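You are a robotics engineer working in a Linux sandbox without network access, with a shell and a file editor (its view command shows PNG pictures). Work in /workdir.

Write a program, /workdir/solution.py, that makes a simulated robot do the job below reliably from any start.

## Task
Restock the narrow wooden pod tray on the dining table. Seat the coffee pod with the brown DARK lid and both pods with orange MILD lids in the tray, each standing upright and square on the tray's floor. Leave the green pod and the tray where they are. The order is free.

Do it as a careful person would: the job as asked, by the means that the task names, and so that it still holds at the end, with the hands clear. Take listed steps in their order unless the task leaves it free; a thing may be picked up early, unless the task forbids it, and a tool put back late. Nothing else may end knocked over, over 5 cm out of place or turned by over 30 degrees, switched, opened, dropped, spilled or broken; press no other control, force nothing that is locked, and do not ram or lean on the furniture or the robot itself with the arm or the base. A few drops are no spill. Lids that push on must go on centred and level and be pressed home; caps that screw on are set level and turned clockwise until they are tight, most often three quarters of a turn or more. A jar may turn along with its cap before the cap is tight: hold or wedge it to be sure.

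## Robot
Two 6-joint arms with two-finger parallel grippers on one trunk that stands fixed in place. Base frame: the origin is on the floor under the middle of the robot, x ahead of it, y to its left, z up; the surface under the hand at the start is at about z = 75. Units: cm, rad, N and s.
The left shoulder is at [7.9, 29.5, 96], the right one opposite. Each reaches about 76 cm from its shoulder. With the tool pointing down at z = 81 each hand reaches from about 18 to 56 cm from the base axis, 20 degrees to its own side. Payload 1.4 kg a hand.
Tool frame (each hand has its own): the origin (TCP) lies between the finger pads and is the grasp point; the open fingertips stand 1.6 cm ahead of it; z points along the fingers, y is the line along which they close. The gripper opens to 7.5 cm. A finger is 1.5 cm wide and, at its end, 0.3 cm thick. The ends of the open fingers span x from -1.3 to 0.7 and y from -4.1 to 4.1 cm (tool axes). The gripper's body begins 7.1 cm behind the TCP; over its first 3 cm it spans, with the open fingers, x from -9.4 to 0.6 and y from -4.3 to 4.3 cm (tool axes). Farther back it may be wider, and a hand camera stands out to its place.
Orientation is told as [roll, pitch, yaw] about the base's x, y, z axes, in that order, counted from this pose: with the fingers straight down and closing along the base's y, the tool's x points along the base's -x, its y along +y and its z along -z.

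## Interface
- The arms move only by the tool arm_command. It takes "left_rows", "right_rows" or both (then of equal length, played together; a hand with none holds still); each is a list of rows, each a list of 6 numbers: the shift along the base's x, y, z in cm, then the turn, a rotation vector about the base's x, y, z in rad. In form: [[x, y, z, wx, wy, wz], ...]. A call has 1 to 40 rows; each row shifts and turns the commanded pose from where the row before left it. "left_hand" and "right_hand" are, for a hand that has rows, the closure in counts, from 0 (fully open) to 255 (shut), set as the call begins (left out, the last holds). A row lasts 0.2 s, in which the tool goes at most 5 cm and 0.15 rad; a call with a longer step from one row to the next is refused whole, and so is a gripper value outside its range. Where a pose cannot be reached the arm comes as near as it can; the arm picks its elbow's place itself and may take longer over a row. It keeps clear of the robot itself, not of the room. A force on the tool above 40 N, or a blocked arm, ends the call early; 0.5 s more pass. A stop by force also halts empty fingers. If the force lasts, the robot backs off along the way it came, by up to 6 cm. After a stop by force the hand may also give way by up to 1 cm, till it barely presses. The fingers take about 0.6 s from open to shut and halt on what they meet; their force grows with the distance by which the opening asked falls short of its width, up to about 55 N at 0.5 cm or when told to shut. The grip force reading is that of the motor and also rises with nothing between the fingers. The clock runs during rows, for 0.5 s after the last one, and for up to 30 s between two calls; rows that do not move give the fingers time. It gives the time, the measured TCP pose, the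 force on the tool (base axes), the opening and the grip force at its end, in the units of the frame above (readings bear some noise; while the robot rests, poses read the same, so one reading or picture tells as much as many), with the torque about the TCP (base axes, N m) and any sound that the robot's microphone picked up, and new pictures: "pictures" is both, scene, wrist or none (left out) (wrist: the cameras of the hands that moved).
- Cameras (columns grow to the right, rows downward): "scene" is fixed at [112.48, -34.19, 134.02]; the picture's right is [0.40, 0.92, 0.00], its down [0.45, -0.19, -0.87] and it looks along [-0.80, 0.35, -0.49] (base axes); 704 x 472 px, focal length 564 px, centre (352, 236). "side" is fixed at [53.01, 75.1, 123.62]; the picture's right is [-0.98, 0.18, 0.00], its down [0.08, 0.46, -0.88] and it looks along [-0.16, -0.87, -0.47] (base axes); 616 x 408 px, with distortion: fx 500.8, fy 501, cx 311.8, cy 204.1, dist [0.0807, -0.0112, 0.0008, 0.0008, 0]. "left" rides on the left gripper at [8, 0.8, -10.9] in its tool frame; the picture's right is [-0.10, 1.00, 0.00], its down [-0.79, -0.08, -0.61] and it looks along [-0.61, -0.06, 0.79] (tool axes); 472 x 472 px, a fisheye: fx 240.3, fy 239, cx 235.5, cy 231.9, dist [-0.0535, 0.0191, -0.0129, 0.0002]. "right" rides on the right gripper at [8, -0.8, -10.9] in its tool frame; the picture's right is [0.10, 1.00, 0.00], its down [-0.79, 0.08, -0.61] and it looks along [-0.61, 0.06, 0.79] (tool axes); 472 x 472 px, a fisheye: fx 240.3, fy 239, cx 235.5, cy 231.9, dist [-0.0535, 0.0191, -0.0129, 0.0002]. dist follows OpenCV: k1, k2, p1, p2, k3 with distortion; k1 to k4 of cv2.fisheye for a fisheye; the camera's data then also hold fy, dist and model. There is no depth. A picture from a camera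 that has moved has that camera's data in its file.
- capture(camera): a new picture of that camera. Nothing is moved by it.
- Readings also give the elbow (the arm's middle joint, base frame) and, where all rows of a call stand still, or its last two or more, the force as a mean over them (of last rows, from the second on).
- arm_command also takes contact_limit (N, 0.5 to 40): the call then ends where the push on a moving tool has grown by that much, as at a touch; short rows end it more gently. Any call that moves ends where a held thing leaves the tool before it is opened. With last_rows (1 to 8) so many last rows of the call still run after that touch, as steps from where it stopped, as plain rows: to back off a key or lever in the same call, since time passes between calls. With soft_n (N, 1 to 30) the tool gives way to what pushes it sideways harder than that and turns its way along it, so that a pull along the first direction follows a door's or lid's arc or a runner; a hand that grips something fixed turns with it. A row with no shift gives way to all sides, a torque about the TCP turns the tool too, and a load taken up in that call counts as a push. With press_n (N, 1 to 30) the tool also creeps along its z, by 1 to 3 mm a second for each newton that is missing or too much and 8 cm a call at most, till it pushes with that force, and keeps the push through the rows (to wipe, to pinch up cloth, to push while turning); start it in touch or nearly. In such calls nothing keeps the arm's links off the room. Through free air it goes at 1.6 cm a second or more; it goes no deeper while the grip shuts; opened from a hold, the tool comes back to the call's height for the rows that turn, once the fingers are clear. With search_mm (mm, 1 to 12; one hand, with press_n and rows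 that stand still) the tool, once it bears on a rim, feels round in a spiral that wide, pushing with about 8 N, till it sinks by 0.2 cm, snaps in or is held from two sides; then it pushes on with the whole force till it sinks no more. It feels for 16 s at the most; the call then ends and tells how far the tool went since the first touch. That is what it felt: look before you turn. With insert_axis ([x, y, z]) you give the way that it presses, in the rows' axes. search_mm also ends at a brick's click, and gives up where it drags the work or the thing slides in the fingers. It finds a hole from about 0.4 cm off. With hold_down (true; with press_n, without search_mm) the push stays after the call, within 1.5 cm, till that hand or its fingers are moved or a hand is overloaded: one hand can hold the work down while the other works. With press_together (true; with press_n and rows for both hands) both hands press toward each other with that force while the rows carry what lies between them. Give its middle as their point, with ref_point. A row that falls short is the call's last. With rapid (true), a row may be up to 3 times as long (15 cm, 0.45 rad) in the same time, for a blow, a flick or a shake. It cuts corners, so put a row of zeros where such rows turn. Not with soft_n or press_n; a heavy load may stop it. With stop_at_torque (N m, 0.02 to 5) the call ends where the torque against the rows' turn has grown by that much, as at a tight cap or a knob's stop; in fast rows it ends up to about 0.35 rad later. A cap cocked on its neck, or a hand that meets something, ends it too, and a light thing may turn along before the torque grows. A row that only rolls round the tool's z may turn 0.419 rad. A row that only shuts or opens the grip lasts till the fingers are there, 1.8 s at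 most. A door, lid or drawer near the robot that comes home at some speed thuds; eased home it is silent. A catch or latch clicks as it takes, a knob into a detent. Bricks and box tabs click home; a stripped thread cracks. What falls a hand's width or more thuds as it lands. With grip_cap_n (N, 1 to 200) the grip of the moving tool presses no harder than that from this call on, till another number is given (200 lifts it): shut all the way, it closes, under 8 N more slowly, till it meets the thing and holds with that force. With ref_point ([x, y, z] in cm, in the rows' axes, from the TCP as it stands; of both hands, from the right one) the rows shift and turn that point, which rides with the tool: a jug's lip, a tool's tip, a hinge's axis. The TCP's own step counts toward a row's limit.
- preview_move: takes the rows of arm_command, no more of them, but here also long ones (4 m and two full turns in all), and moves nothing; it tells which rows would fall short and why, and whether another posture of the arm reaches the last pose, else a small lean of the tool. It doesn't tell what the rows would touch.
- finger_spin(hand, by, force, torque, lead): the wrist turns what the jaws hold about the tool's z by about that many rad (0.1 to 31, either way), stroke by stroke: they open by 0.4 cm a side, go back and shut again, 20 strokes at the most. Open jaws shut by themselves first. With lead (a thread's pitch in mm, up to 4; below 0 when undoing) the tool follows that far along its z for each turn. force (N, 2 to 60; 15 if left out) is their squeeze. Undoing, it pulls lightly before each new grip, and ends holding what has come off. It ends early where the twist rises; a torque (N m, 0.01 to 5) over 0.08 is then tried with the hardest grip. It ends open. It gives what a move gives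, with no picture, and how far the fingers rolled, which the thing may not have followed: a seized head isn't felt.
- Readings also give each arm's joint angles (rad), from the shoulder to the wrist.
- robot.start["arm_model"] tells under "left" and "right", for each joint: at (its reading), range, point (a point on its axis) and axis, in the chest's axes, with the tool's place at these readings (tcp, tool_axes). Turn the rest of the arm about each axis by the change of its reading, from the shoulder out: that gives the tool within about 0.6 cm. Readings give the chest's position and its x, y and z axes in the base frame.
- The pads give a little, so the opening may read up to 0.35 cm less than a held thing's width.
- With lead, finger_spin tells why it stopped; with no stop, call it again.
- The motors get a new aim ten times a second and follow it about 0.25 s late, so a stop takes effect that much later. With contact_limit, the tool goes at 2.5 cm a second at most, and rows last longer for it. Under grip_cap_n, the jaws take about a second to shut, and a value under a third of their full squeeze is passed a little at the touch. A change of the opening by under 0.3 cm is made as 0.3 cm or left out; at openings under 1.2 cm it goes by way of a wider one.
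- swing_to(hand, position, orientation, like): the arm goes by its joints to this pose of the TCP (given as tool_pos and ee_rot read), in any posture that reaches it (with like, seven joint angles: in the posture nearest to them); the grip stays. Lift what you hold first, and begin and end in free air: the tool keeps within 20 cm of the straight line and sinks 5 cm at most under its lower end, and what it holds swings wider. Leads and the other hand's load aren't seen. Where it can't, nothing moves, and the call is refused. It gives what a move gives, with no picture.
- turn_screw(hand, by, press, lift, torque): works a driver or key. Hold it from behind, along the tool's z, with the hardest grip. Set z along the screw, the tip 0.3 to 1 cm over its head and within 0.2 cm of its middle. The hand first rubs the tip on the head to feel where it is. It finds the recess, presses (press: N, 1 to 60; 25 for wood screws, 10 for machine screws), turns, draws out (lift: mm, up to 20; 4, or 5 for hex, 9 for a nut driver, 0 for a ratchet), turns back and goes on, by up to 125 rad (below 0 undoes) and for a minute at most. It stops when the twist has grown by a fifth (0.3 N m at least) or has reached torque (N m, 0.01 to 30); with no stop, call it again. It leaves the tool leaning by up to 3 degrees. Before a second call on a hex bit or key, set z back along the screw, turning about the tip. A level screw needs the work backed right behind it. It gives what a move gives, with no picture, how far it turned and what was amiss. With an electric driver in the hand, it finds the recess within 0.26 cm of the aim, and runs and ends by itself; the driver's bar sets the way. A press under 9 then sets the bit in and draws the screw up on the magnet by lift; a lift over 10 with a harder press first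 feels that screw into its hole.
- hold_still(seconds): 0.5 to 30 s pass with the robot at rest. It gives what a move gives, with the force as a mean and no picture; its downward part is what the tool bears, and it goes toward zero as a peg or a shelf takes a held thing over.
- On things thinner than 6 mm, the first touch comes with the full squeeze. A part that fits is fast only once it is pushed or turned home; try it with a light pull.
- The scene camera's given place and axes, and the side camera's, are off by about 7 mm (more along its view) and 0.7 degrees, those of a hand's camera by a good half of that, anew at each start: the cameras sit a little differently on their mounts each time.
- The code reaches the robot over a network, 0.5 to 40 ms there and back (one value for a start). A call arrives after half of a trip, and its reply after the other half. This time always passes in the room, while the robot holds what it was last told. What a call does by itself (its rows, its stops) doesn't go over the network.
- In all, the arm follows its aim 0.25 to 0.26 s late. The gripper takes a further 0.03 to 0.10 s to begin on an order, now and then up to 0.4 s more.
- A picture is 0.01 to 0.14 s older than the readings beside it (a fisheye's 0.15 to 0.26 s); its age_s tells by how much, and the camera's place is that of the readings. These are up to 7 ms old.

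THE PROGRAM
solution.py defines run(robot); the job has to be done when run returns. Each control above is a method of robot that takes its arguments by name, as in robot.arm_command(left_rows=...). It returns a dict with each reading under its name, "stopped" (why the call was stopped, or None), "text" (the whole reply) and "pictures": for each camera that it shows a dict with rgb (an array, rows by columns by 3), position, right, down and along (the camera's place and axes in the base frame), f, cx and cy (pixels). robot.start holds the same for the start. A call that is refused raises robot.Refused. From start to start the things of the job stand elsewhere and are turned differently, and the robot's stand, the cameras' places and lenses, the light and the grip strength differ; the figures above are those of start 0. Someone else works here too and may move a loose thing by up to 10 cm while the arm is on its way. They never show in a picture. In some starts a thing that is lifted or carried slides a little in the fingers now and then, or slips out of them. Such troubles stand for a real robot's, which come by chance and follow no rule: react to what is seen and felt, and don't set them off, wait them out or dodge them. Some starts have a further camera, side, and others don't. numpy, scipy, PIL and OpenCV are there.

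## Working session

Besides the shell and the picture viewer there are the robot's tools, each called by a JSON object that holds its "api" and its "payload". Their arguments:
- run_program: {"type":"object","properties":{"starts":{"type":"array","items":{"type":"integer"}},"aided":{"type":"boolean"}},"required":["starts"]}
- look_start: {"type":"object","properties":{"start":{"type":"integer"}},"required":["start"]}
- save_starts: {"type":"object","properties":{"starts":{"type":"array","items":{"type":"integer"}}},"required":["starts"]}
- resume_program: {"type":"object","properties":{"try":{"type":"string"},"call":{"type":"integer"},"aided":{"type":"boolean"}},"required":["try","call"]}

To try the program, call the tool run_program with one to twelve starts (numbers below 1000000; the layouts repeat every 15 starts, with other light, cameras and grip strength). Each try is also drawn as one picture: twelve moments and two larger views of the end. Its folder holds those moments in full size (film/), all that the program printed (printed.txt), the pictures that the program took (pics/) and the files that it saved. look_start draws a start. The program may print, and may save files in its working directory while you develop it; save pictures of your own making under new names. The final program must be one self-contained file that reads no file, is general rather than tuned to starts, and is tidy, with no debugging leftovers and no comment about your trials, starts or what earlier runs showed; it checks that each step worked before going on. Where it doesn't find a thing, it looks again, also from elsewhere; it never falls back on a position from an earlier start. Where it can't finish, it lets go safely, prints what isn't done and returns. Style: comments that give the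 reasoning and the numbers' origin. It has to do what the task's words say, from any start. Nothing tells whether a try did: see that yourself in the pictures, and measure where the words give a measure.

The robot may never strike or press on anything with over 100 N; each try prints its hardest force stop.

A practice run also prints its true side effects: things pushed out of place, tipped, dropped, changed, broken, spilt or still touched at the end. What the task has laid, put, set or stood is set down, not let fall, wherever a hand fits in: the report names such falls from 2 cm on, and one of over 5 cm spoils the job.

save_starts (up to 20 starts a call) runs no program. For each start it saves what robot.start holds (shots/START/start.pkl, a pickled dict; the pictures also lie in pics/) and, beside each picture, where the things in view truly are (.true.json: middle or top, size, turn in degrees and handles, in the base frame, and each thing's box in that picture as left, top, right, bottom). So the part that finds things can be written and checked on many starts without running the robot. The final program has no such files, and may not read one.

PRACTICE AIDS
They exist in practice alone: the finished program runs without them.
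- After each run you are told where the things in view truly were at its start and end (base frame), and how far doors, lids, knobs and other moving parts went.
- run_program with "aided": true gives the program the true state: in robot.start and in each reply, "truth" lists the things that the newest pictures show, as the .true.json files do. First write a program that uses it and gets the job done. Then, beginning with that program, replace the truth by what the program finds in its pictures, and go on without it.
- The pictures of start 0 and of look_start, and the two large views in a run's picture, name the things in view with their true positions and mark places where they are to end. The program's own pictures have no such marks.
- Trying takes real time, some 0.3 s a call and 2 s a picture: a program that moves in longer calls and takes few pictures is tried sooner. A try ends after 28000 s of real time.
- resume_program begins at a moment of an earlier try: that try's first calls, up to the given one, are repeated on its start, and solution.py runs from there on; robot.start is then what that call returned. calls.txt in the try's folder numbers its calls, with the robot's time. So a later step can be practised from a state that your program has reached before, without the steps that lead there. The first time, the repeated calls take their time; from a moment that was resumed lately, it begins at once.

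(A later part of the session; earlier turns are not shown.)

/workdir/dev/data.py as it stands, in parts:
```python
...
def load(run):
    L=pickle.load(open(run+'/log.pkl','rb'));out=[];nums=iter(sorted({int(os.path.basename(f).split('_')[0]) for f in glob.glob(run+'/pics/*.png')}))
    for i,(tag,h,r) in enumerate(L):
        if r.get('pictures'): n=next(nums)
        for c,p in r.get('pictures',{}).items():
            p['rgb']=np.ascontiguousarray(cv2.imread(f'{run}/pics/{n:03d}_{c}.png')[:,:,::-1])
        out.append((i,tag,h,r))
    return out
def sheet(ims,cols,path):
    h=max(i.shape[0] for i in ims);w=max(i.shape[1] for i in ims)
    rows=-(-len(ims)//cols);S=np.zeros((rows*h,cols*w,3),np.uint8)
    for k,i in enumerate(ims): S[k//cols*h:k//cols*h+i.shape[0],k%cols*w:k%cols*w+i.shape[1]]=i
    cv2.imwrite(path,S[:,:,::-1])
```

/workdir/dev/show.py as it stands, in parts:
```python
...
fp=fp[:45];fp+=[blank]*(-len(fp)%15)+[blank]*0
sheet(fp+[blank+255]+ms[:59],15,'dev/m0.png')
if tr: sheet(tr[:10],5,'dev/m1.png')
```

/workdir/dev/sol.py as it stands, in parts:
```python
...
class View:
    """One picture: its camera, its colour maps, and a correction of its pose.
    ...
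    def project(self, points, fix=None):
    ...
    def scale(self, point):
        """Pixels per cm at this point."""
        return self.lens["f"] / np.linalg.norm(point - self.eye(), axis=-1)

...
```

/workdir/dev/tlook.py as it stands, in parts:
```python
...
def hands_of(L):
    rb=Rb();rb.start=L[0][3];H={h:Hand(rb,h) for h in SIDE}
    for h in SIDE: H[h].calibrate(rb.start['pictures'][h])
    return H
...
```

```bash
cd /workdir; cut -c1-170 runs/003_start10/printed.txt | head -70; cat dev/data.py; cat dev/tlook.py
```

```text
raise l 0.9 [26.24  6.99 99.9 ] err [0.   0.01 0.  ] [0. 0. 0.] F [-0.2, 0.7, -0.2] w 7.5  
park l 3.3 [33. 38. 98.] err [-0.21  0.05 -0.21] [0.45 0.52 0.34] F [-2.8, -1.2, -2.5] w 7.5  
raise r 4.2 [ 30.54 -13.43  97.36] err [ 0.01 -0.01  0.  ] [0. 0. 0.] F [-0.7, 0.2, 0.0] w 7.5  
park r 6.4 [ 33. -38.  98.] err [-0.28  0.07 -0.16] [-0.21  0.3  -0.42] F [-3.1, 1.0, -0.7] w 7.5  
PLAN [(np.float64(0.3), 'left', 1, 2, 20.0, -22.0, -45.0), (np.float64(3.4), 'left', 2, 0, 55.0, -30.0, -45.0), (np.float64(0.4), 'right', 0, 1, 10.0, 60.0, 22.0)]
high l 10.1 [48.4 14.1 88.8] err [-0.11  0.15  0.47] [-0.35 -0.28 -0.5 ] F [-4.1, 2.5, -0.6] w 7.5  
near l 11.4 [48.4 14.1 83.3] err [ 0.5  -0.13  0.37] [-0.71 -1.   -0.23] F [-0.7, 0.6, 2.4] w 7.5  
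   !!! moved mild coffee pod [48.4 14.1 77.3] [54.4 13.3 77.3] 0
up l 12.8 [48.9  13.97 91.67] err [-0.27  0.18 -1.32] [0.68 1.64 0.34] F [-2.0, 0.5, -2.2] w 7.5  
PLAN [(np.float64(0.3), 'left', 1, 2, 20.0, -22.0, -45.0), (np.float64(3.4), 'left', 2, 0, 55.0, -30.0, -45.0), (np.float64(0.4), 'right', 0, 1, 10.0, 60.0, 22.0)]
high l 15.1 [54.4 13.3 88.8] err [-0.03 -0.26  1.12] [-0.31 -1.3  -0.05] F [-3.8, 0.1, -0.3] w 7.5  
   !!! moved mild coffee pod [54.4 13.3 77.3] [55.5 13.1 77.3] 0
near l 16.7 [55.5 13.1 83.3] err [ 0.16 -0.12  0.32] [ 0.06 -0.14  0.14] F [-1.5, -0.1, 0.5] w 7.5  
in l 18.0 [55.5 13.1 80.3] err [0.27 0.03 0.08] [ 0.04 -0.32  0.27] F [0.0, 0.2, 1.7] w 7.5  
at l 19.1 [55.5 13.1 78.8] err [0.05 0.04 0.  ] [ 0.1  -0.04 -0.04] F [0.5, 0.2, 2.1] w 7.5  
grip l 22.7 [55.55 13.14 78.8 ] err [-0.21  0.04 -0.45] [ 0.05  0.41 -0.15] F [0.1, 0.2, 1.7] w 4.42  
      in hand [0.22 0.08 1.04] 0 [55.5 13.2 77.3]
lift l 24.2 [55.34 13.18 86.35] err [-0.47  0.21 -1.52] [ 0.52  1.52 -0.04] F [-0.6, 0.1, -1.2] w 4.42  
      in hand [0.24 0.06 1.11] 2 [55.  13.4 83.7]
over l 27.1 [40.3  -9.1  84.83] err [0.35 0.04 1.4 ] [-1.12 -0.74 -0.19] F [-4.1, 5.7, -0.9] w 4.42  
      in hand [ 0.43 -0.06  1.47] 1 [40.7 -9.2 84.7]
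low l 28.5 [40.25 -8.96 82.33] err [ 0.29 -0.14  0.36] [-0.36 -0.21  0.04] F [0.0, 1.2, 1.4] w 4.42  
      in hand [0.41 0.12 1.44] 0 [40.7 -9.1 81.2]
lower l 29.8 [40.14 -9.1  80.29] err [-0.02 -0.05  0.19] [-0.09 -0.31 -0.03] F [-0.6, 0.2, 1.7] w 4.42  
      in hand [0.46 0.16 1.51] 1 [40.3 -9.1 78.9]
down l 31.6 [40.12 -9.15 78.88] err [ 0.07 -0.08  0.42] [-0.08 -0.24 -0.05] F [-1.7, 2.2, 2.9] w 4.42  
      in hand [0.4  0.17 1.45] 1 [40.4 -9.2 77.8]
open l 33.7 [40.19 -9.23 79.3 ] err [0.06 0.   0.06] [-0.04 -0.04  0.11] F [-0.7, 1.3, -1.0] w 5.82  
      in hand [0.46 0.12 1.49] 0 [40.4 -9.2 77.8]
up l 35.7 [40.25 -9.23 90.36] err [-0.33  0.47 -2.32] [ 1.77  1.47 -0.04] F [0.4, -0.2, -2.1] w 5.82  
      in hand [ 2.54 -0.03  9.94] 0 [40.4 -9.2 77.8]
wide l 36.8 [39.92 -8.76 88.04] err [ 0.   -0.01  0.01] [0. 0. 0.] F [0.1, 0.8, -2.2] w 7.5  
PLAN [(np.float64(3.4), 'left', 1, 0, 55.0, -30.0, -45.0), (np.float64(0.4), 'right', 0, 1, 10.0, 60.0, 22.0)]
high l 39.3 [66.5 -3.1 88.8] err [-0.26 -0.31  1.53] [-0.54 -0.75  0.18] F [-10.0, 5.6, -0.8] w 7.5  
near l 40.8 [66.5 -3.1 83.3] err [ 0.24 -0.27  0.58] [-0.46 -0.66 -0.29] F [5.1, -3.8, 1.2] w 7.5  
in l 42.2 [66.5 -3.1 80.3] err [ 0.04  0.09 -0.14] [ 0.06  0.23 -0.12] F [-2.6, 1.9, 2.0] w 7.5  
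at l 43.3 [66.5 -3.1 78.8] err [0.16 0.02 0.15] [-0.14 -0.25  0.21] F [-1.6, 0.1, 1.5] w 7.5  
grip l 46.8 [66.66 -3.08 78.95] err [ 0.03  0.01 -0.19] [-0.   -0.13 -0.13] F [1.2, -0.7, 0.9] w 4.48  
      in hand [1.29 0.1  0.69] 0 [66.6 -2.9 77.3]
lift l 48.9 [66.69 -3.07 86.76] err [-0.36  0.19 -2.1 ] [ 0.8   1.52 -0.09] F [6.5, -3.7, -2.4] w 4.51  
      in hand [1.33 0.14 0.83] 1 [66.3 -2.7 83.1]
over l 50.8 [55.1  -9.1  84.66] err [0.18 0.28 0.07] [0.26 0.46 0.92] F [8.2, -5.6, -2.5] w 4.51  
      in hand [1.49 0.18 0.72] 1 [55.2 -8.5 83.1]
low l 52.0 [55.18 -9.42 82.43] err [ 0.33 -0.23  2.14] [-1.39 -1.78 -0.18] F [0.4, 0.7, 2.4] w 4.51  
      in hand [1.3  0.23 0.7 ] 2 [55.6 -9.4 83.1]
lower l 53.7 [55.01 -9.35 80.27] err [-0.12  0.09 -0.4 ] [ 0.36  0.45 -0.41] F [-1.9, 2.0, 1.2] w 4.48  
      in hand [1.42 0.26 0.54] 2 [54.8 -8.8 78.4]
down l 55.0 [55.19 -9.56 78.77] err [ 0.16 -0.18  0.5 ] [-0.35 -0.39 -0.39] F [-4.0, 3.8, 2.3] w 4.48  
      in hand [1.45 0.34 0.49] 1 [55.3 -9.2 77.8]
open l 57.6 [55.35 -9.74 79.27] err [0.1  0.09 0.08] [-0.02 -0.06  0.22] F [0.0, 0.6, -0.3] w 5.77  
      in hand [1.52 0.21 0.53] 0 [55.3 -9.2 77.8]
up l 59.5 [55.45 -9.65 90.35] err [-0.52  0.22 -2.6 ] [ 1.22  1.54 -0.04] F [-1.0, 1.2, -3.6] w 5.77  
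      in hand [7.95 0.45 5.98] 0 [55.3 -9.2 77.8]
wide l 60.9 [54.93 -9.43 87.75] err [-0.03 -0.03  0.03] [0. 0. 0.] F [0.1, 1.8, -2.3] w 7.48  
PLAN [(np.float64(0.4), 'right', 0, 0, 10.0, 60.0, 22.0)]
raise l 62.1 [54.9  -9.46 92.  ] err [ 0.07 -0.04  0.16] [-0.12 -0.12 -0.06] F [-4.4, 3.8, -3.4] w 7.48  
park l 65.6 [33. 38. 98.] err [ 0.04 -0.42  1.15] [-0.15 -0.85  0.2 ] F [0.3, -1.7, -0.3] w 7.48  
high r 67.8 [ 37.3 -17.6  88.8] err [-0.09 -0.26  0.26] [0.52 0.16 0.12] F [-3.3, -2.1, -0.3] w 7.5  
near r 69.1 [ 37.3 -17.6  83.3] err [0.59 0.15 0.3 ] [ 0.27 -0.74  0.18] F [0.3, -0.7, 1.8] w 7.5  
in r 70.5 [ 37.3 -17.6  80.3] err [-0.08  0.06 -0.04] [-0.27  0.16  0.28] F [0.4, 0.4, 1.5] w 7.5  
at r 71.6 [ 37.3 -17.6  78.8] err [0.06 0.12 0.06] [-0.18  0.1  -0.07] F [0.3, -0.4, 2.1] w 7.5  
grip r 75.1 [ 37.36 -17.48  78.86] err [-0.04 -0.08 -0.15] [0. 0. 0.] F [-1.0, -0.7, 1.3] w 4.42  
      in hand [ 0.28 -0.    1.38] 0 [ 37.3 -17.6  77.3]
lift r 76.7 [ 37.32 -17.56  86.71] err [-0.5  -0.25 -0.85] [-0.45  1.05  0.11] F [-0.9, -1.0, -1.8] w 4.42  
      in hand [0.28 0.09 1.44] 1 [ 36.7 -17.8  84.4]
over r 78.6 [47.7  -9.1  85.86] err [0.2  0.   0.84] [ 0.17 -1.14 -0.15] F [-10.0, -5.7, -0.4] w 4.42  
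      in hand [ 0.13 -0.07  1.61] 2 [48.1 -9.1 85.1]
low r 79.9 [47.5 -9.1 82.4] err [0.21 0.04 0.26] [-0.04 -0.35 -0.13] F [-1.8, -1.5, 0.6] w 4.42  
      in hand [ 0.16 -0.2   1.56] 1 [47.9 -9.2 81.1]
lower r 81.3 [47.51 -8.96 80.36] err [0.17 0.08 0.15] [-0.08 -0.25 -0.01] F [1.1, -0.4, 0.2] w 4.42  
import pickle, glob, os, numpy as np, cv2
def load(run):
    L=pickle.load(open(run+'/log.pkl','rb'));out=[];nums=iter(sorted({int(os.path.basename(f).split('_')[0]) for f in glob.glob(run+'/pics/*.png')}))
    for i,(tag,h,r) in enumerate(L):
        if r.get('pictures'): n=next(nums)
        for c,p in r.get('pictures',{}).items():
            p['rgb']=np.ascontiguousarray(cv2.imread(f'{run}/pics/{n:03d}_{c}.png')[:,:,::-1])
        out.append((i,tag,h,r))
    return out
def sheet(ims,cols,path):
    h=max(i.shape[0] for i in ims);w=max(i.shape[1] for i in ims)
    rows=-(-len(ims)//cols);S=np.zeros((rows*h,cols*w,3),np.uint8)
    for k,i in enumerate(ims): S[k//cols*h:k//cols*h+i.shape[0],k%cols*w:k%cols*w+i.shape[1]]=i
    cv2.imwrite(path,S[:,:,::-1])
import sys,time;sys.path.insert(0,'dev')
from data import *;import sol;from sol import *
np.set_printoptions(precision=2,suppress=True,linewidth=200)
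class Rb: pass
def hands_of(L):
    rb=Rb();rb.start=L[0][3];H={h:Hand(rb,h) for h in SIDE}
    for h in SIDE: H[h].calibrate(rb.start['pictures'][h])
    return H
def draw(v,things,label=''):
    im=v.lens['rgb'].copy()
    for t in things:
        if t is None: continue
        for u in v.project(t.world(t.outline(t.local(v.eye()))[0])):
            if np.isfinite(u).all() and abs(u).max()<2000: cv2.circle(im,tuple(np.round(u).astype(int).tolist()),1,(0,0,255),-1)
    cv2.putText(im,label,(5,20),0,.6,(255,0,255),2);return im
def one(run):
    L=load(run);H=hands_of(L);rows=[];known={}
    for i,tag,h,r in L:
        if tag not in('start','park','high','near','up','over','low'): continue
        for t in r['truth']:
            if 'tray' in t['name']: known['tray']=t
        for cn,c in r['pictures'].items():
            if cn in H: H[cn].read(r)
            if cn=='scene' and tag in('over','up','high'): continue
            t0=time.time();v=View(c,H.get(cn))
            if tag in('over','low'):
                hp=[t for t in r['truth'] if 'coffee' in t['name'] and t['centre'][2]>78.5]
                if hp: v.hide(Pod(H[cn].position+[0,0,.9],'').corners())
            tray,pods=look(v);dt=time.time()-t0
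            T=[t for t in r['truth'] if 'coffee' in t['name']]
            e=[]
            for p in pods:
                m=[(p.origin[:2]-t['centre'][:2]) for t in T if ('decaf' in t['name'])==(p.colour=='green')]
                m=min(m,key=np.linalg.norm) if m else np.array([99,99.])
                e.append((p.colour,p.origin,m,p.support(),p.in_sight.mean()))
            te=None
            if tray is not None:
                k=known['tray'];te=(tray.origin[:2]-k.get('centre',k.get('top'))[:2],(np.degrees(np.arctan2(tray.axes[1,0],tray.axes[0,0]))-k['yaw']+90)%180-90,tray.support(),tray.in_sight.mean())
            miss=[t for t in T if t['tilt']<10 and t['centre'][2]<78.2 and all(apart(t['centre'],p.origin)>4.5 for p in pods)]
            miss=[(t['name'][:4],t['centre'],v.project(np.array(t['centre'])+[0,0,2.3])) for t in miss]
            rows.append(dict(run=run,i=i,tag=tag,cam=cn,fix=v.fix,pods=e,tray=te,miss=miss,dt=dt,tcp=H[cn].position if cn in H else None,shape=c['rgb'].shape))
    return rows
if __name__=='__main__':
    from multiprocessing import Pool
    cv2.setNumThreads(1)
    rows=sum(Pool(2).map(one,sorted(glob.glob(sys.argv[1]))),[]);pickle.dump(rows,open('dev/rows.pkl','wb'))
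```

```bash
cd /workdir; cat > solution.py <<'EOF'
import numpy as np, pickle
from scipy.spatial.transform import Rotation
np.set_printoptions(precision=2,suppress=True,linewidth=160)
DOWN=np.diag([-1.,1,-1]);UP=np.array([0,0,1.])
def tool_axes(yaw,tilt):
    return Rotation.from_euler('ZY',[yaw,-tilt]).as_matrix()@DOWN
OUT=[]
class Hand:
    def __init__(s,robot,h):
        s.robot=robot;s.h=h;s.read(robot.start)
    def read(s,r):
        s.r=r;s.p=np.array(r[s.h+'_tool_pos']);s.R=Rotation.from_euler('xyz',r[s.h+'_ee_rot']).as_matrix()@DOWN
    def rows(s,rows,tag):
        p0,R0,q0=s.p,s.R,np.array(s.r[s.h+'_joint angles']) if s.h+'_joint angles' in s.r else 0
        r=s.robot.arm_command(**{s.h+'_rows':[[float(v) for v in w] for w in rows]});s.read(r)
        q=np.array(r[s.h+'_joint angles']) if s.h+'_joint angles' in r else 0
        OUT.append(f"{tag} cmd {np.sum(rows,0)[:3]} got {s.p-p0} rot {np.degrees(Rotation.from_matrix(s.R@R0.T).as_rotvec())} dq {1000*(q-q0)} F {r[s.h+'_force']}")
    def go(s,p,R,tag='go'):
        w=Rotation.from_matrix(R@s.R.T).as_rotvec();d=np.array(p)-s.p
        n=max(1,int(np.ceil(max(np.linalg.norm(d)/4,np.linalg.norm(w)/.12))))
        s.rows([np.r_[d,w]/n]*n+[np.zeros(6)],tag)
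def run(robot):
    OUT.clear();OUT.append(str(list(robot.start)))
    h=Hand(robot,'left')
    for p,tilt in(([40,30,88],.15),([64,30,88],.6)):
        R=tool_axes(0,tilt)
        h.go(np.array(p)+8*UP,R);h.go(p,R);h.go(p,R)
        for ax in(1,0):
            for d in[.3]*5+[-.3]*7+[.3]*3:
                row=np.zeros(6);row[ax]=d;h.rows([row,np.zeros(6)],'xyz'[ax])
        for k in range(3):
            h.rows([[0,0,-.4,0,0,0]]*2+[[0]*6],'down')
        for d in(.4,-.4,.4,-.4):
            h.rows([[0,d/2,-.3,0,0,0]]*2+[[0]*6],'diag')
    open('out.txt','w').write('\n'.join(OUT))
EOF
```

```text
(no output)
```

{"api": "run_program", "payload": {"starts": [3,7], "aided": true}}

```text
start 3: the program ran to its end; ended at 79 s after 80 calls; force stops 0; side effects: none; picture: runs/004_start3/film.png
truly, at the start (base frame, cm): dark coffee pod middle [32.2, -23.2, 77.3], turned -86.0 degrees; pod tray top [44.1, -2.2, 75.5], turned 157.0 degrees; mild coffee pod middle [42.3, 23.0, 77.3], turned 14.0 degrees; mild coffee pod middle [44.3, 9.7, 77.3], turned -85.0 degrees; decaf coffee pod middle [45.1, -18.0, 77.3], turned 90.0 degrees; pod tray middle [44.1, -2.2, 76.0], turned 157.0 degrees
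truly, at the end (base frame, cm): dark coffee pod middle [32.2, -23.2, 77.3], turned -86.0 degrees; pod tray top [44.1, -2.2, 75.5], turned 157.0 degrees; mild coffee pod middle [42.3, 23.0, 77.3], turned 14.0 degrees; mild coffee pod middle [44.3, 9.7, 77.3], turned -85.0 degrees; decaf coffee pod middle [45.1, -18.0, 77.3], turned 90.0 degrees; pod tray middle [44.1, -2.2, 76.0], turned 157.0 degrees

start 7: the program ran to its end; ended at 80 s after 80 calls; force stops 0; side effects: none; picture: runs/004_start7/film.png
truly, at the start (base frame, cm): dark coffee pod middle [42.8, -3.8, 77.3], turned -132.0 degrees; pod tray top [58.7, 15.0, 75.5], turned 94.0 degrees; mild coffee pod middle [33.4, 34.1, 77.3], turned -93.0 degrees; mild coffee pod middle [48.9, 17.9, 77.3], turned 47.0 degrees; pod tray middle [58.7, 15.0, 76.0], turned 94.0 degrees; decaf coffee pod middle [55.0, -7.6, 77.3], turned 90.0 degrees
truly, at the end (base frame, cm): dark coffee pod middle [42.8, -3.8, 77.3], turned -132.0 degrees; pod tray top [58.7, 15.0, 75.5], turned 94.0 degrees; mild coffee pod middle [36.3, 27.5, 77.3], turned -91.0 degrees; mild coffee pod middle [48.9, 17.9, 77.3], turned 47.0 degrees; pod tray middle [58.7, 15.0, 76.0], turned 94.0 degrees; decaf coffee pod middle [55.0, -7.6, 77.3], turned 90.0 degrees
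```

```bash
cd /workdir; cat runs/004_start7/out.txt | sed 's/  */ /g' | cut -c1-150 | sed 's/rot.*dq/dq/'
```

```text
['stopped', 'text', 'clock', 'left_tool_pos', 'left_ee_rot', 'left_force', 'left_torque', 'left_gripper_width', 'left_gripper_force', 'left_joint angl
go cmd [ 9.4 4.76 -3.41] got [ 9.33 4.69 -3.1 ] dq [-159. 216. 0. -147. -206. 2. -159.] F [-5.6, -1.4, -2.2]
go cmd [ 0.07 0.07 -8.31] got [ 0.28 0.05 -7.94] dq [ -2. 52. 0. 250. -314. -4. -9.] F [0.8, -0.7, 2.4]
go cmd [-0.21 0.02 -0.37] got [-0.2 0.01 -0.47] dq [ -6. 9. 0. 9. -5. -10. -1.] F [-2.1, -1.0, 0.2]
y cmd [0. 0.3 0. ] got [ 0. 0.32 -0.01] dq [-9. 0. 0. 0. -2. -2. -9.] F [1.0, -0.4, 2.3]
y cmd [0. 0.3 0. ] got [-0.02 0.32 -0.04] dq [-9. 2. 0. 0. 0. 0. -7.] F [-1.6, -1.8, 1.0]
y cmd [0. 0.3 0. ] got [-0.02 0.26 -0.06] dq [-7. 0. 0. 1. -2. 0. -5.] F [0.1, -0.4, 2.0]
y cmd [0. 0.3 0. ] got [-0.05 0.39 -0.06] dq [-10. 0. 0. 2. -2. -2. -11.] F [-0.1, -1.3, 1.1]
y cmd [0. 0.3 0. ] got [-0.01 0.3 -0.03] dq [-7. 2. 0. 2. 0. 0. -9.] F [-2.4, -1.0, 2.0]
y cmd [ 0. -0.3 0. ] got [ 0.01 -0.14 0. ] dq [3. 0. 0. 0. 0. 0. 2.] F [-0.9, -0.9, 2.3]
y cmd [ 0. -0.3 0. ] got [-0.03 -0.18 -0.02] dq [4. 0. 0. 0. 0. 0. 5.] F [0.3, 1.3, 0.6]
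y cmd [ 0. -0.3 0. ] got [ 0.04 -0.33 0.01] dq [8. 0. 0. 0. 0. 0. 7.] F [-2.2, 0.4, 0.3]
y cmd [ 0. -0.3 0. ] got [-0.01 -0.32 -0.03] dq [9. 1. 0. 0. 0. 0. 9.] F [-1.0, 1.0, 1.2]
y cmd [ 0. -0.3 0. ] got [-0.02 -0.28 0. ] dq [7. 0. 0. 0. 0. 0. 7.] F [-1.7, 1.5, -0.2]
y cmd [ 0. -0.3 0. ] got [ 0.02 -0.26 0.01] dq [7. 0. 0. 0. 0. 0. 7.] F [0.2, 0.6, 0.2]
y cmd [ 0. -0.3 0. ] got [-0.01 -0.26 -0.05] dq [7. 0. 0. 0. 0. 0. 7.] F [0.1, -0.1, 0.4]
y cmd [0. 0.3 0. ] got [0. 0.08 0.04] dq [-2. 0. 0. 0. 0. 0. -2.] F [0.3, 0.6, 1.2]
y cmd [0. 0.3 0. ] got [ 0.01 0.15 -0.02] dq [-3. 0. 0. 0. 0. 0. -1.] F [-1.1, -1.1, 0.9]
y cmd [0. 0.3 0. ] got [ 0.03 0.27 -0.04] dq [-7. 0. 0. 0. -1. 0. -7.] F [0.8, -0.2, 1.1]
x cmd [0.3 0. 0. ] got [-0.03 0.01 -0.16] dq [-2. 6. 0. 0. 0. 0. -2.] F [-3.5, -1.5, 0.6]
x cmd [0.3 0. 0. ] got [ 0.3 0. -0.11] dq [ 0. 14. 0. -12. 0. 0. 2.] F [-4.2, -0.5, -0.4]
x cmd [0.3 0. 0. ] got [0.29 0.01 0. ] dq [ 0. 6. 0. -13. 0. 0. 0.] F [-5.8, 0.1, -0.2]
x cmd [0.3 0. 0. ] got [ 0.41 -0.01 0.05] dq [ 0. 13. 0. -19. 5. 0. -2.] F [-4.8, -0.7, 0.4]
x cmd [0.3 0. 0. ] got [0.31 0.03 0.04] dq [ 0. 10. 0. -17. 7. 0. 0.] F [-5.3, -1.0, -1.6]
x cmd [-0.3 0. 0. ] got [0.01 0.01 0.02] dq [0. 0. 0. 0. 0. 0. 0.] F [0.1, 0.0, 1.2]
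x cmd [-0.3 0. 0. ] got [-0.44 0.02 -0.29] dq [-2. 0. 0. 12. 1. 0. 0.] F [4.8, 0.6, 0.7]
x cmd [-0.3 0. 0. ] got [-0.5 0.02 -0.13] dq [ 0. -9. 0. 19. -1. 0. 0.] F [4.4, -0.8, 0.5]
x cmd [-0.3 0. 0. ] got [-0.25 -0.03 0.04] dq [ 0. -10. 0. 12. -5. 0. 0.] F [3.8, -0.1, 0.2]
x cmd [-0.3 0. 0. ] got [-0.29 0. -0.11] dq [ 2. -9. 0. 18. -7. 0. 0.] F [3.4, -0.8, -0.2]
x cmd [-0.3 0. 0. ] got [-0.22 0. 0.02] dq [ 0. -7. 0. 9. 0. 0. 0.] F [4.6, 0.4, -0.2]
x cmd [-0.3 0. 0. ] got [-0.35 -0.01 0.04] dq [ 0. -14. 0. 19. -7. 0. 0.] F [5.2, -0.4, -0.3]
x cmd [0.3 0. 0. ] got [ 0.04 -0.02 0. ] dq [ 0. 2. 0. -2. 0. 0. 0.] F [-2.6, 0.1, -1.1]
x cmd [0.3 0. 0. ] got [0.53 0.02 0.33] dq [ 0. 0. 0. -16. 0. 0. 0.] F [-3.4, -0.1, 0.0]
x cmd [0.3 0. 0. ] got [0.3 0.04 0.12] dq [ -2. 5. 0. -14. 3. 0. 0.] F [-5.0, -1.0, -0.5]
down cmd [ 0. 0. -0.8] got [ 0.27 -0.02 -0.43] dq [ 0. 13. 0. 4. -17. 0. 0.] F [0.2, -0.5, 1.2]
down cmd [ 0. 0. -0.8] got [ 0.05 -0.01 -0.85] dq [ 0. 12. 0. 17. -32. 0. 0.] F [0.0, 0.2, 1.1]
down cmd [ 0. 0. -0.8] got [-0.06 0.03 -0.76] dq [ 0. 10. 0. 16. -26. 0. 0.] F [0.1, 0.4, 2.3]
diag cmd [ 0. 0.4 -0.6] got [ 0.04 0.27 -0.67] dq [ -7. 14. 0. 12. -24. 0. -7.] F [0.1, -0.7, 1.9]
diag cmd [ 0. -0.4 -0.6] got [ 0.1 -0.18 -0.55] dq [ 6. 11. 0. 9. -21. 0. 2.] F [0.4, 0.7, 2.1]
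diag cmd [ 0. 0.4 -0.6] got [-0.08 0.22 -0.75] dq [ -6. 12. 0. 14. -25. 0. -6.] F [1.6, -0.3, 1.8]
diag cmd [ 0. -0.4 -0.6] got [ 0.04 -0.19 -0.52] dq [ 6. 10. 0. 9. -19. 0. 4.] F [-0.5, 0.2, 2.3]
go cmd [23.58 -0.52 13.07] got [23.47 -0.44 13.54] dq [ 15. 505. 0. -1313. 339. 9. 21.] F [-13.6, 0.9, -3.7]
go cmd [ 0.11 -0.08 -8.47] got [ -0.46 0. -10.67] dq [ 0. 14. 0. 375. -318. 4. 0.] F [13.6, 0.1, 0.4]
go cmd [ 0.57 -0.08 2.2 ] got [0.81 0. 2.55] dq [ 0. -46. 0. 4. -23. 0. -4.] F [4.8, 1.0, -0.7]
y cmd [0. 0.3 0. ] got [ 0.02 0.09 -0.01] dq [-1. 0. 0. 0. 0. -2. -1.] F [3.8, -0.3, -1.0]
y cmd [0. 0.3 0. ] got [0.07 0.2 0.03] dq [-2. 0. 0. 0. -3. 0. -4.] F [7.4, -0.5, 1.4]
y cmd [0. 0.3 0. ] got [-0.02 0.09 0.02] dq [-4. 0. 0. 2. 0. -4. -3.] F [4.7, -0.9, 0.0]
y cmd [0. 0.3 0. ] got [-0.02 0.42 0. ] dq [-7. -1. 0. 1. -2. -3. -6.] F [5.2, -0.6, -0.8]
y cmd [0. 0.3 0. ] got [ 0. 0.19 -0.01] dq [-3. 0. 0. 2. 0. -2. -3.] F [0.4, -0.3, -1.4]
y cmd [ 0. -0.3 0. ] got [ 0.04 -0.09 0.07] dq [ 2. -2. 0. -2. 0. 0. 0.] F [6.6, 0.6, -0.8]
y cmd [ 0. -0.3 0. ] got [-0.02 -0.24 -0.03] dq [ 3. 0. 0. 2. -2. 0. 2.] F [-0.7, 0.5, -2.2]
y cmd [ 0. -0.3 0. ] got [ 0. -0.17 0.03] dq [ 4. 2. 0. -2. 2. 2. 1.] F [4.0, 0.6, -0.8]
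y cmd [ 0. -0.3 0. ] got [ 0.02 -0.38 0.01] dq [ 7. 0. 0. -1. 0. 2. 4.] F [6.7, 1.6, -0.1]
y cmd [ 0. -0.3 0. ] got [-0.03 -0.33 0.01] dq [ 5. -2. 0. 1. 0. 1. 5.] F [7.2, -0.5, -0.6]
y cmd [ 0. -0.3 0. ] got [-0.03 -0.3 -0.04] dq [ 5. -2. 0. 4. 0. 4. 4.] F [7.3, 0.7, 0.8]
y cmd [ 0. -0.3 0. ] got [ 0. -0.21 0.04] dq [ 5. 0. 0. 0. -2. 3. 3.] F [8.9, 0.3, 0.3]
y cmd [0. 0.3 0. ] got [0. 0.09 0.01] dq [-2. 0. 0. 2. 0. -1. 0.] F [5.9, -0.2, -1.2]
y cmd [0. 0.3 0. ] got [-0.01 0.2 0.02] dq [-3. -2. 0. 0. 0. 0. -2.] F [11.2, -0.7, 0.8]
y cmd [0. 0.3 0. ] got [ 0. 0.19 -0.01] dq [-4. 0. 0. 0. 0. 0. -1.] F [6.9, -0.8, 0.4]
x cmd [0.3 0. 0. ] got [0.29 0.04 0.62] dq [ 0. -1. 0. -14. 2. 0. 0.] F [-4.7, -1.0, -1.0]
x cmd [0.3 0. 0. ] got [0.51 0.04 0.92] dq [ -1. 1. 0. -33. 10. 0. 0.] F [-8.6, -0.5, -1.4]
x cmd [0.3 0. 0. ] got [ 0.25 0.03 -0.26] dq [ 0. 26. 0. -37. 18. 0. 0.] F [-8.6, -1.2, -2.5]
x cmd [0.3 0. 0. ] got [0.35 0.05 0.16] dq [ 0. 16. 0. -37. 17. 0. 0.] F [-8.7, -0.3, -1.6]
x cmd [0.3 0. 0. ] got [ 0.34 -0.01 -0.1 ] dq [ 0. 26. 0. -45. 21. 0. 0.] F [-9.3, -0.6, -1.7]
x cmd [-0.3 0. 0. ] got [-0.45 0. -1.19] dq [-2. 7. 0. 24. -5. 0. 0.] F [11.4, -0.4, 1.1]
x cmd [-0.3 0. 0. ] got [-0.52 0.02 -0.41] dq [ 0. -19. 0. 46. -16. 0. 0.] F [1.8, -0.6, -0.7]
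x cmd [-0.3 0. 0. ] got [-0.17 0. 0.16] dq [ 0. -16. 0. 26. -14. 0. 0.] F [8.3, -0.1, 1.1]
x cmd [-0.3 0. 0. ] got [-0.29 0. -0.07] dq [ 0. -17. 0. 33. -15. 0. 0.] F [8.5, 0.5, 0.0]
x cmd [-0.3 0. 0. ] got [-0.36 0.01 0. ] dq [ 0. -19. 0. 37. -18. 0. 0.] F [8.8, -0.3, -0.4]
x cmd [-0.3 0. 0. ] got [-0.32 -0.02 0.03] dq [ 0. -19. 0. 33. -14. 0. 0.] F [8.4, -0.6, 0.2]
x cmd [-0.3 0. 0. ] got [-0.22 0.02 0.13] dq [ 0. -14. 0. 21. -7. 0. 0.] F [8.1, -0.3, 0.1]
x cmd [0.3 0. 0. ] got [ 0.16 -0.02 0.3 ] dq [ 2. -2. 0. -5. -1. 0. 0.] F [-3.1, 0.6, -1.9]
x cmd [0.3 0. 0. ] got [ 0.7 -0.01 1.31] dq [ -2. -2. 0. -39. 8. 0. 0.] F [-8.0, -1.0, -1.6]
x cmd [0.3 0. 0. ] got [ 0.25 0.04 -0.31] dq [ 0. 25. 0. -31. 18. 0. 0.] F [-8.8, -1.4, -1.0]
down cmd [ 0. 0. -0.8] got [ 0.02 -0.02 -0.53] dq [ 0. 3. 0. 12. -18. 0. 0.] F [1.7, 0.0, 2.3]
down cmd [ 0. 0. -0.8] got [-0.04 -0.01 -0.79] dq [ 0. 4. 0. 24. -24. 0. 0.] F [0.7, 0.0, 1.8]
down cmd [ 0. 0. -0.8] got [ 0.08 -0.03 -0.6 ] dq [ 2. 3. 0. 21. -28. 0. 0.] F [0.7, 0.7, 2.1]
diag cmd [ 0. 0.4 -0.6] got [ 0.05 0.2 -0.46] dq [ -4. 4. 0. 13. -18. -2. -4.] F [0.6, -1.0, 1.1]
diag cmd [ 0. -0.4 -0.6] got [-0.01 -0.11 -0.83] dq [ 2. 7. 0. 19. -24. 0. 0.] F [5.3, 0.8, 1.8]
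diag cmd [ 0. 0.4 -0.6] got [ 0.03 0.12 -0.5 ] dq [ -3. 3. 0. 14. -19. -2. 0.] F [-0.7, -1.8, 1.9]
diag cmd [ 0. -0.4 -0.6] got [-0.04 -0.1 -0.68] dq [ 3. 5. 0. 15. -19. 2. 0.] F [-2.2, -0.5, 1.4]
```

```bash
cd /workdir; cp dev/aided1.py solution.py; cat > dev/v1.py <<'EOF'
import sys;sys.path.insert(0,'dev')
from data import *
ims=[]
def get(run,sel):
    L=load(run)
    for i,tag,h,r in L:
        if (i,) in sel or (tag,) in sel: pass
    return L
L=load('runs/003_start10');print([(i,t,h[0]) for i,t,h,r in L if r.get('pictures')])
for i in (12,15,22,24,25,28): 
    r=L[i][3];h=L[i][2]
    if r.get('pictures'): im=r['pictures'][h]['rgb'].copy();cv2.putText(im,f'{i}{L[i][1]}',(5,20),0,.6,(255,0,255),2);ims.append(im)
L=load('runs/003_start7');print([(i,t,h[0],[(t['name'][:4],t['tilt']) for t in r['truth'] if t.get('tilt',0)>10]) for i,t,h,r in L if r.get('pictures')])
sheet(ims,3,'dev/m0.png')
EOF
python3 dev/v1.py
```

```text
[(0, 'start', 'l'), (2, 'park', 'l'), (4, 'park', 'r'), (5, 'high', 'l'), (6, 'near', 'l'), (8, 'high', 'l'), (9, 'near', 'l'), (11, 'at', 'l'), (12, 'grip', 'l'), (13, 'lift', 'l'), (14, 'over', 'l'), (15, 'low', 'l'), (16, 'lower', 'l'), (17, 'down', 'l'), (18, 'open', 'l'), (19, 'up', 'l'), (21, 'high', 'l'), (22, 'near', 'l'), (24, 'at', 'l'), (25, 'grip', 'l'), (26, 'lift', 'l'), (27, 'over', 'l'), (28, 'low', 'l'), (29, 'lower', 'l'), (30, 'down', 'l'), (31, 'open', 'l'), (32, 'up', 'l'), (35, 'park', 'l'), (36, 'high', 'r'), (37, 'near', 'r'), (39, 'at', 'r'), (40, 'grip', 'r'), (41, 'lift', 'r'), (42, 'over', 'r'), (43, 'low', 'r'), (44, 'lower', 'r'), (45, 'down', 'r'), (46, 'open', 'r'), (47, 'up', 'r'), (50, 'park', 'r')]
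[(0, 'start', 'l', []), (2, 'park', 'l', []), (4, 'park', 'r', []), (5, 'high', 'l', []), (6, 'near', 'l', []), (8, 'high', 'l', []), (9, 'near', 'l', []), (11, 'at', 'l', [('dark', 82)]), (12, 'grip', 'l', [('dark', 82)]), (13, 'lift', 'l', [('dark', 82)]), (14, 'lost', 'l', [('dark', 82)]), (15, 'up', 'l', [('dark', 82)]), (17, 'high', 'l', [('dark', 82)]), (18, 'near', 'l', [('dark', 82)]), (20, 'at', 'l', [('dark', 82)]), (21, 'grip', 'l', [('dark', 82)]), (22, 'lift', 'l', [('dark', 82)]), (23, 'over', 'l', [('dark', 82)]), (24, 'low', 'l', [('dark', 82)]), (25, 'lower', 'l', [('dark', 82)]), (26, 'down', 'l', [('dark', 82)]), (27, 'open', 'l', [('dark', 82)]), (28, 'up', 'l', [('dark', 82)]), (30, 'high', 'l', [('dark', 82)]), (31, 'near', 'l', [('dark', 82)]), (33, 'at', 'l', [('dark', 82)]), (34, 'grip', 'l', [('dark', 82)]), (35, 'lift', 'l', [('dark', 82)]), (36, 'over', 'l', [('dark', 82)]), (37, 'low', 'l', [('dark', 82)]), (38, 'lower', 'l', [('dark', 82)]), (39, 'down', 'l', [('dark', 82)]), (40, 'open', 'l', [('dark', 82)]), (41, 'up', 'l', [('dark', 82)]), (44, 'park', 'l', [('dark', 82)])]
```

View /workdir/dev/m0.png

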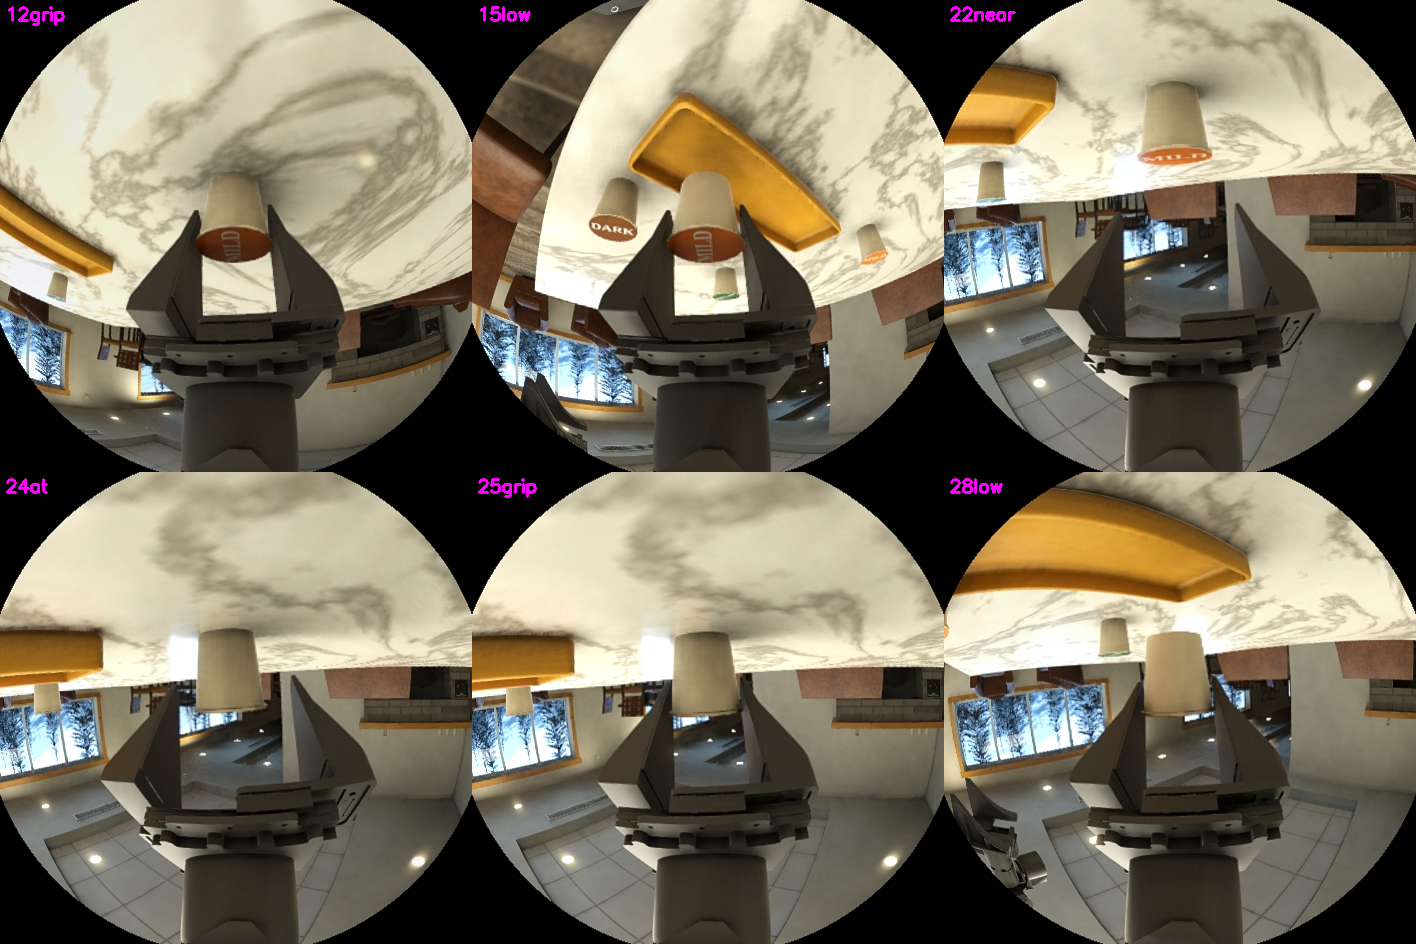

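```bash
cd /workdir; cat > dev/v1.py <<'EOF'
import sys;sys.path.insert(0,'dev')
from data import *
import sol
from tlook import hands_of
ims=[]
L=load('runs/003_start7');H=hands_of(L)
for i,tag,h,r in L:
    for cn,c in r.get('pictures',{}).items():
        ly=[t for t in r['truth'] if t.get('tilt',0)>10]
        if not ly or i not in(11,13,14,15,17,23,28,30,36,41,44): continue
        if cn in H: H[cn].read(r)
        v=sol.View(c,H.get(cn));p=np.array(ly[0]['centre']);u=v.project(p);s=v.scale(p)*7
        if not(0<u[0]<v.width and 0<u[1]<v.height): continue
        M=np.array([[100/s,0,100-u[0]*100/s],[0,100/s,100-u[1]*100/s]])
        im=cv2.warpAffine(c['rgb'],M,(200,200),flags=cv2.INTER_CUBIC);cv2.putText(im,f'{i}{cn[:2]} {s/7:.1f}',(5,15),0,.5,(255,0,255),1);ims.append(im)
        if i in(11,44): print(ly)
sheet(ims,7,'dev/m0.png')
EOF
python3 dev/v1.py
```

```text
[{'name': 'dark coffee pod', 'centre': [44.4, -10.6, 77.0], 'size': [4.6, 4.6, 4.6], 'yaw': 166.0, 'tilt': 82, 'foot_top_z': [74.0, 79.9]}]
[{'name': 'dark coffee pod', 'centre': [48.4, -12.4, 77.0], 'size': [4.6, 4.6, 4.6], 'yaw': 118.0, 'tilt': 82, 'foot_top_z': [73.8, 80.2]}]
[{'name': 'dark coffee pod', 'centre': [48.4, -12.4, 77.0], 'size': [4.6, 4.6, 4.6], 'yaw': 118.0, 'tilt': 82, 'foot_top_z': [73.8, 80.2]}]
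```

View /workdir/dev/m0.png

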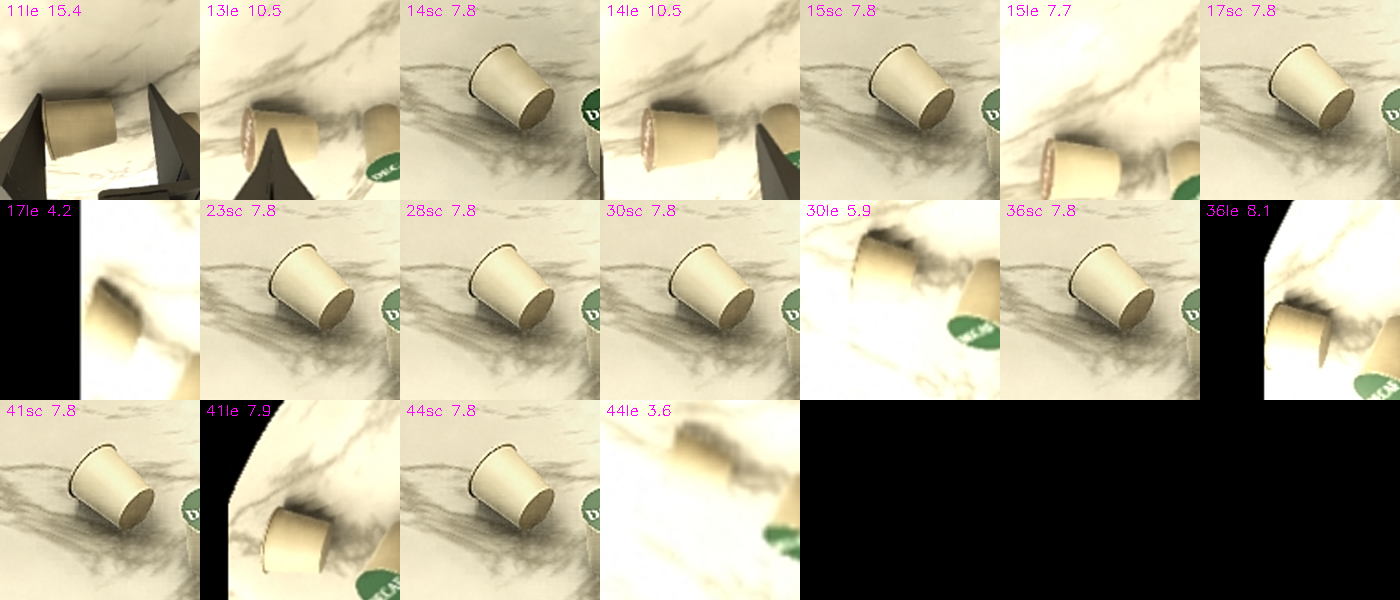

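```bash
cd /workdir; cat > dev/v1.py <<'EOF'
import sys;sys.path.insert(0,'dev')
from data import *
import sol
from tlook import hands_of
ims=[]
def crop(v,p,label):
    u=v.project(p);s=v.scale(p)*6
    M=np.array([[70/s,0,70-u[0]*70/s],[0,70/s,70-u[1]*70/s]])
    r,g,b=np.moveaxis(v.colour,-1,0);st=(r-b)/(r+.1)
    heat=cv2.applyColorMap(np.clip((st+.1)/.6*255,0,255).astype(np.uint8),cv2.COLORMAP_TURBO)[:,:,::-1]
    a=cv2.warpAffine(v.lens['rgb'],M,(140,140),flags=cv2.INTER_LINEAR);b=cv2.warpAffine(np.ascontiguousarray(heat),M,(140,140),flags=cv2.INTER_LINEAR)
    cv2.putText(a,label,(3,12),0,.4,(255,0,255),1);return np.vstack([a,b])
for n in range(1,13):
    L=load(f'runs/003_start{n}');H=hands_of(L);k=0
    for i,tag,h,r in L:
        for cn,c in r.get('pictures',{}).items():
            if cn in H: H[cn].read(r)
            ly=[t for t in r['truth'] if t.get('tilt',0)>10]
            if n==7 and i in(11,14,15,30,36) and ly:
                ims.append(crop(sol.View(c,H.get(cn)),np.array(ly[0]['centre']),f'{n} {i}{cn[:2]}'))
            elif tag in('low','near') and cn in H and k<3:
                k+=1
                if k==1 and n%2: continue
                if k==3 and n%2==0: continue
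                T=min([t for t in r['truth'] if 'coffee' in t['name']],key=lambda t:np.linalg.norm(t['centre']-H[cn].position))
                ims.append(crop(sol.View(c,H.get(cn)),np.array(T['centre']),f'{n} {i}{tag}'))
print(len(ims));sheet(ims[:30],10,'dev/m0.png')
EOF
python3 dev/v1.py
```

```text
33
```

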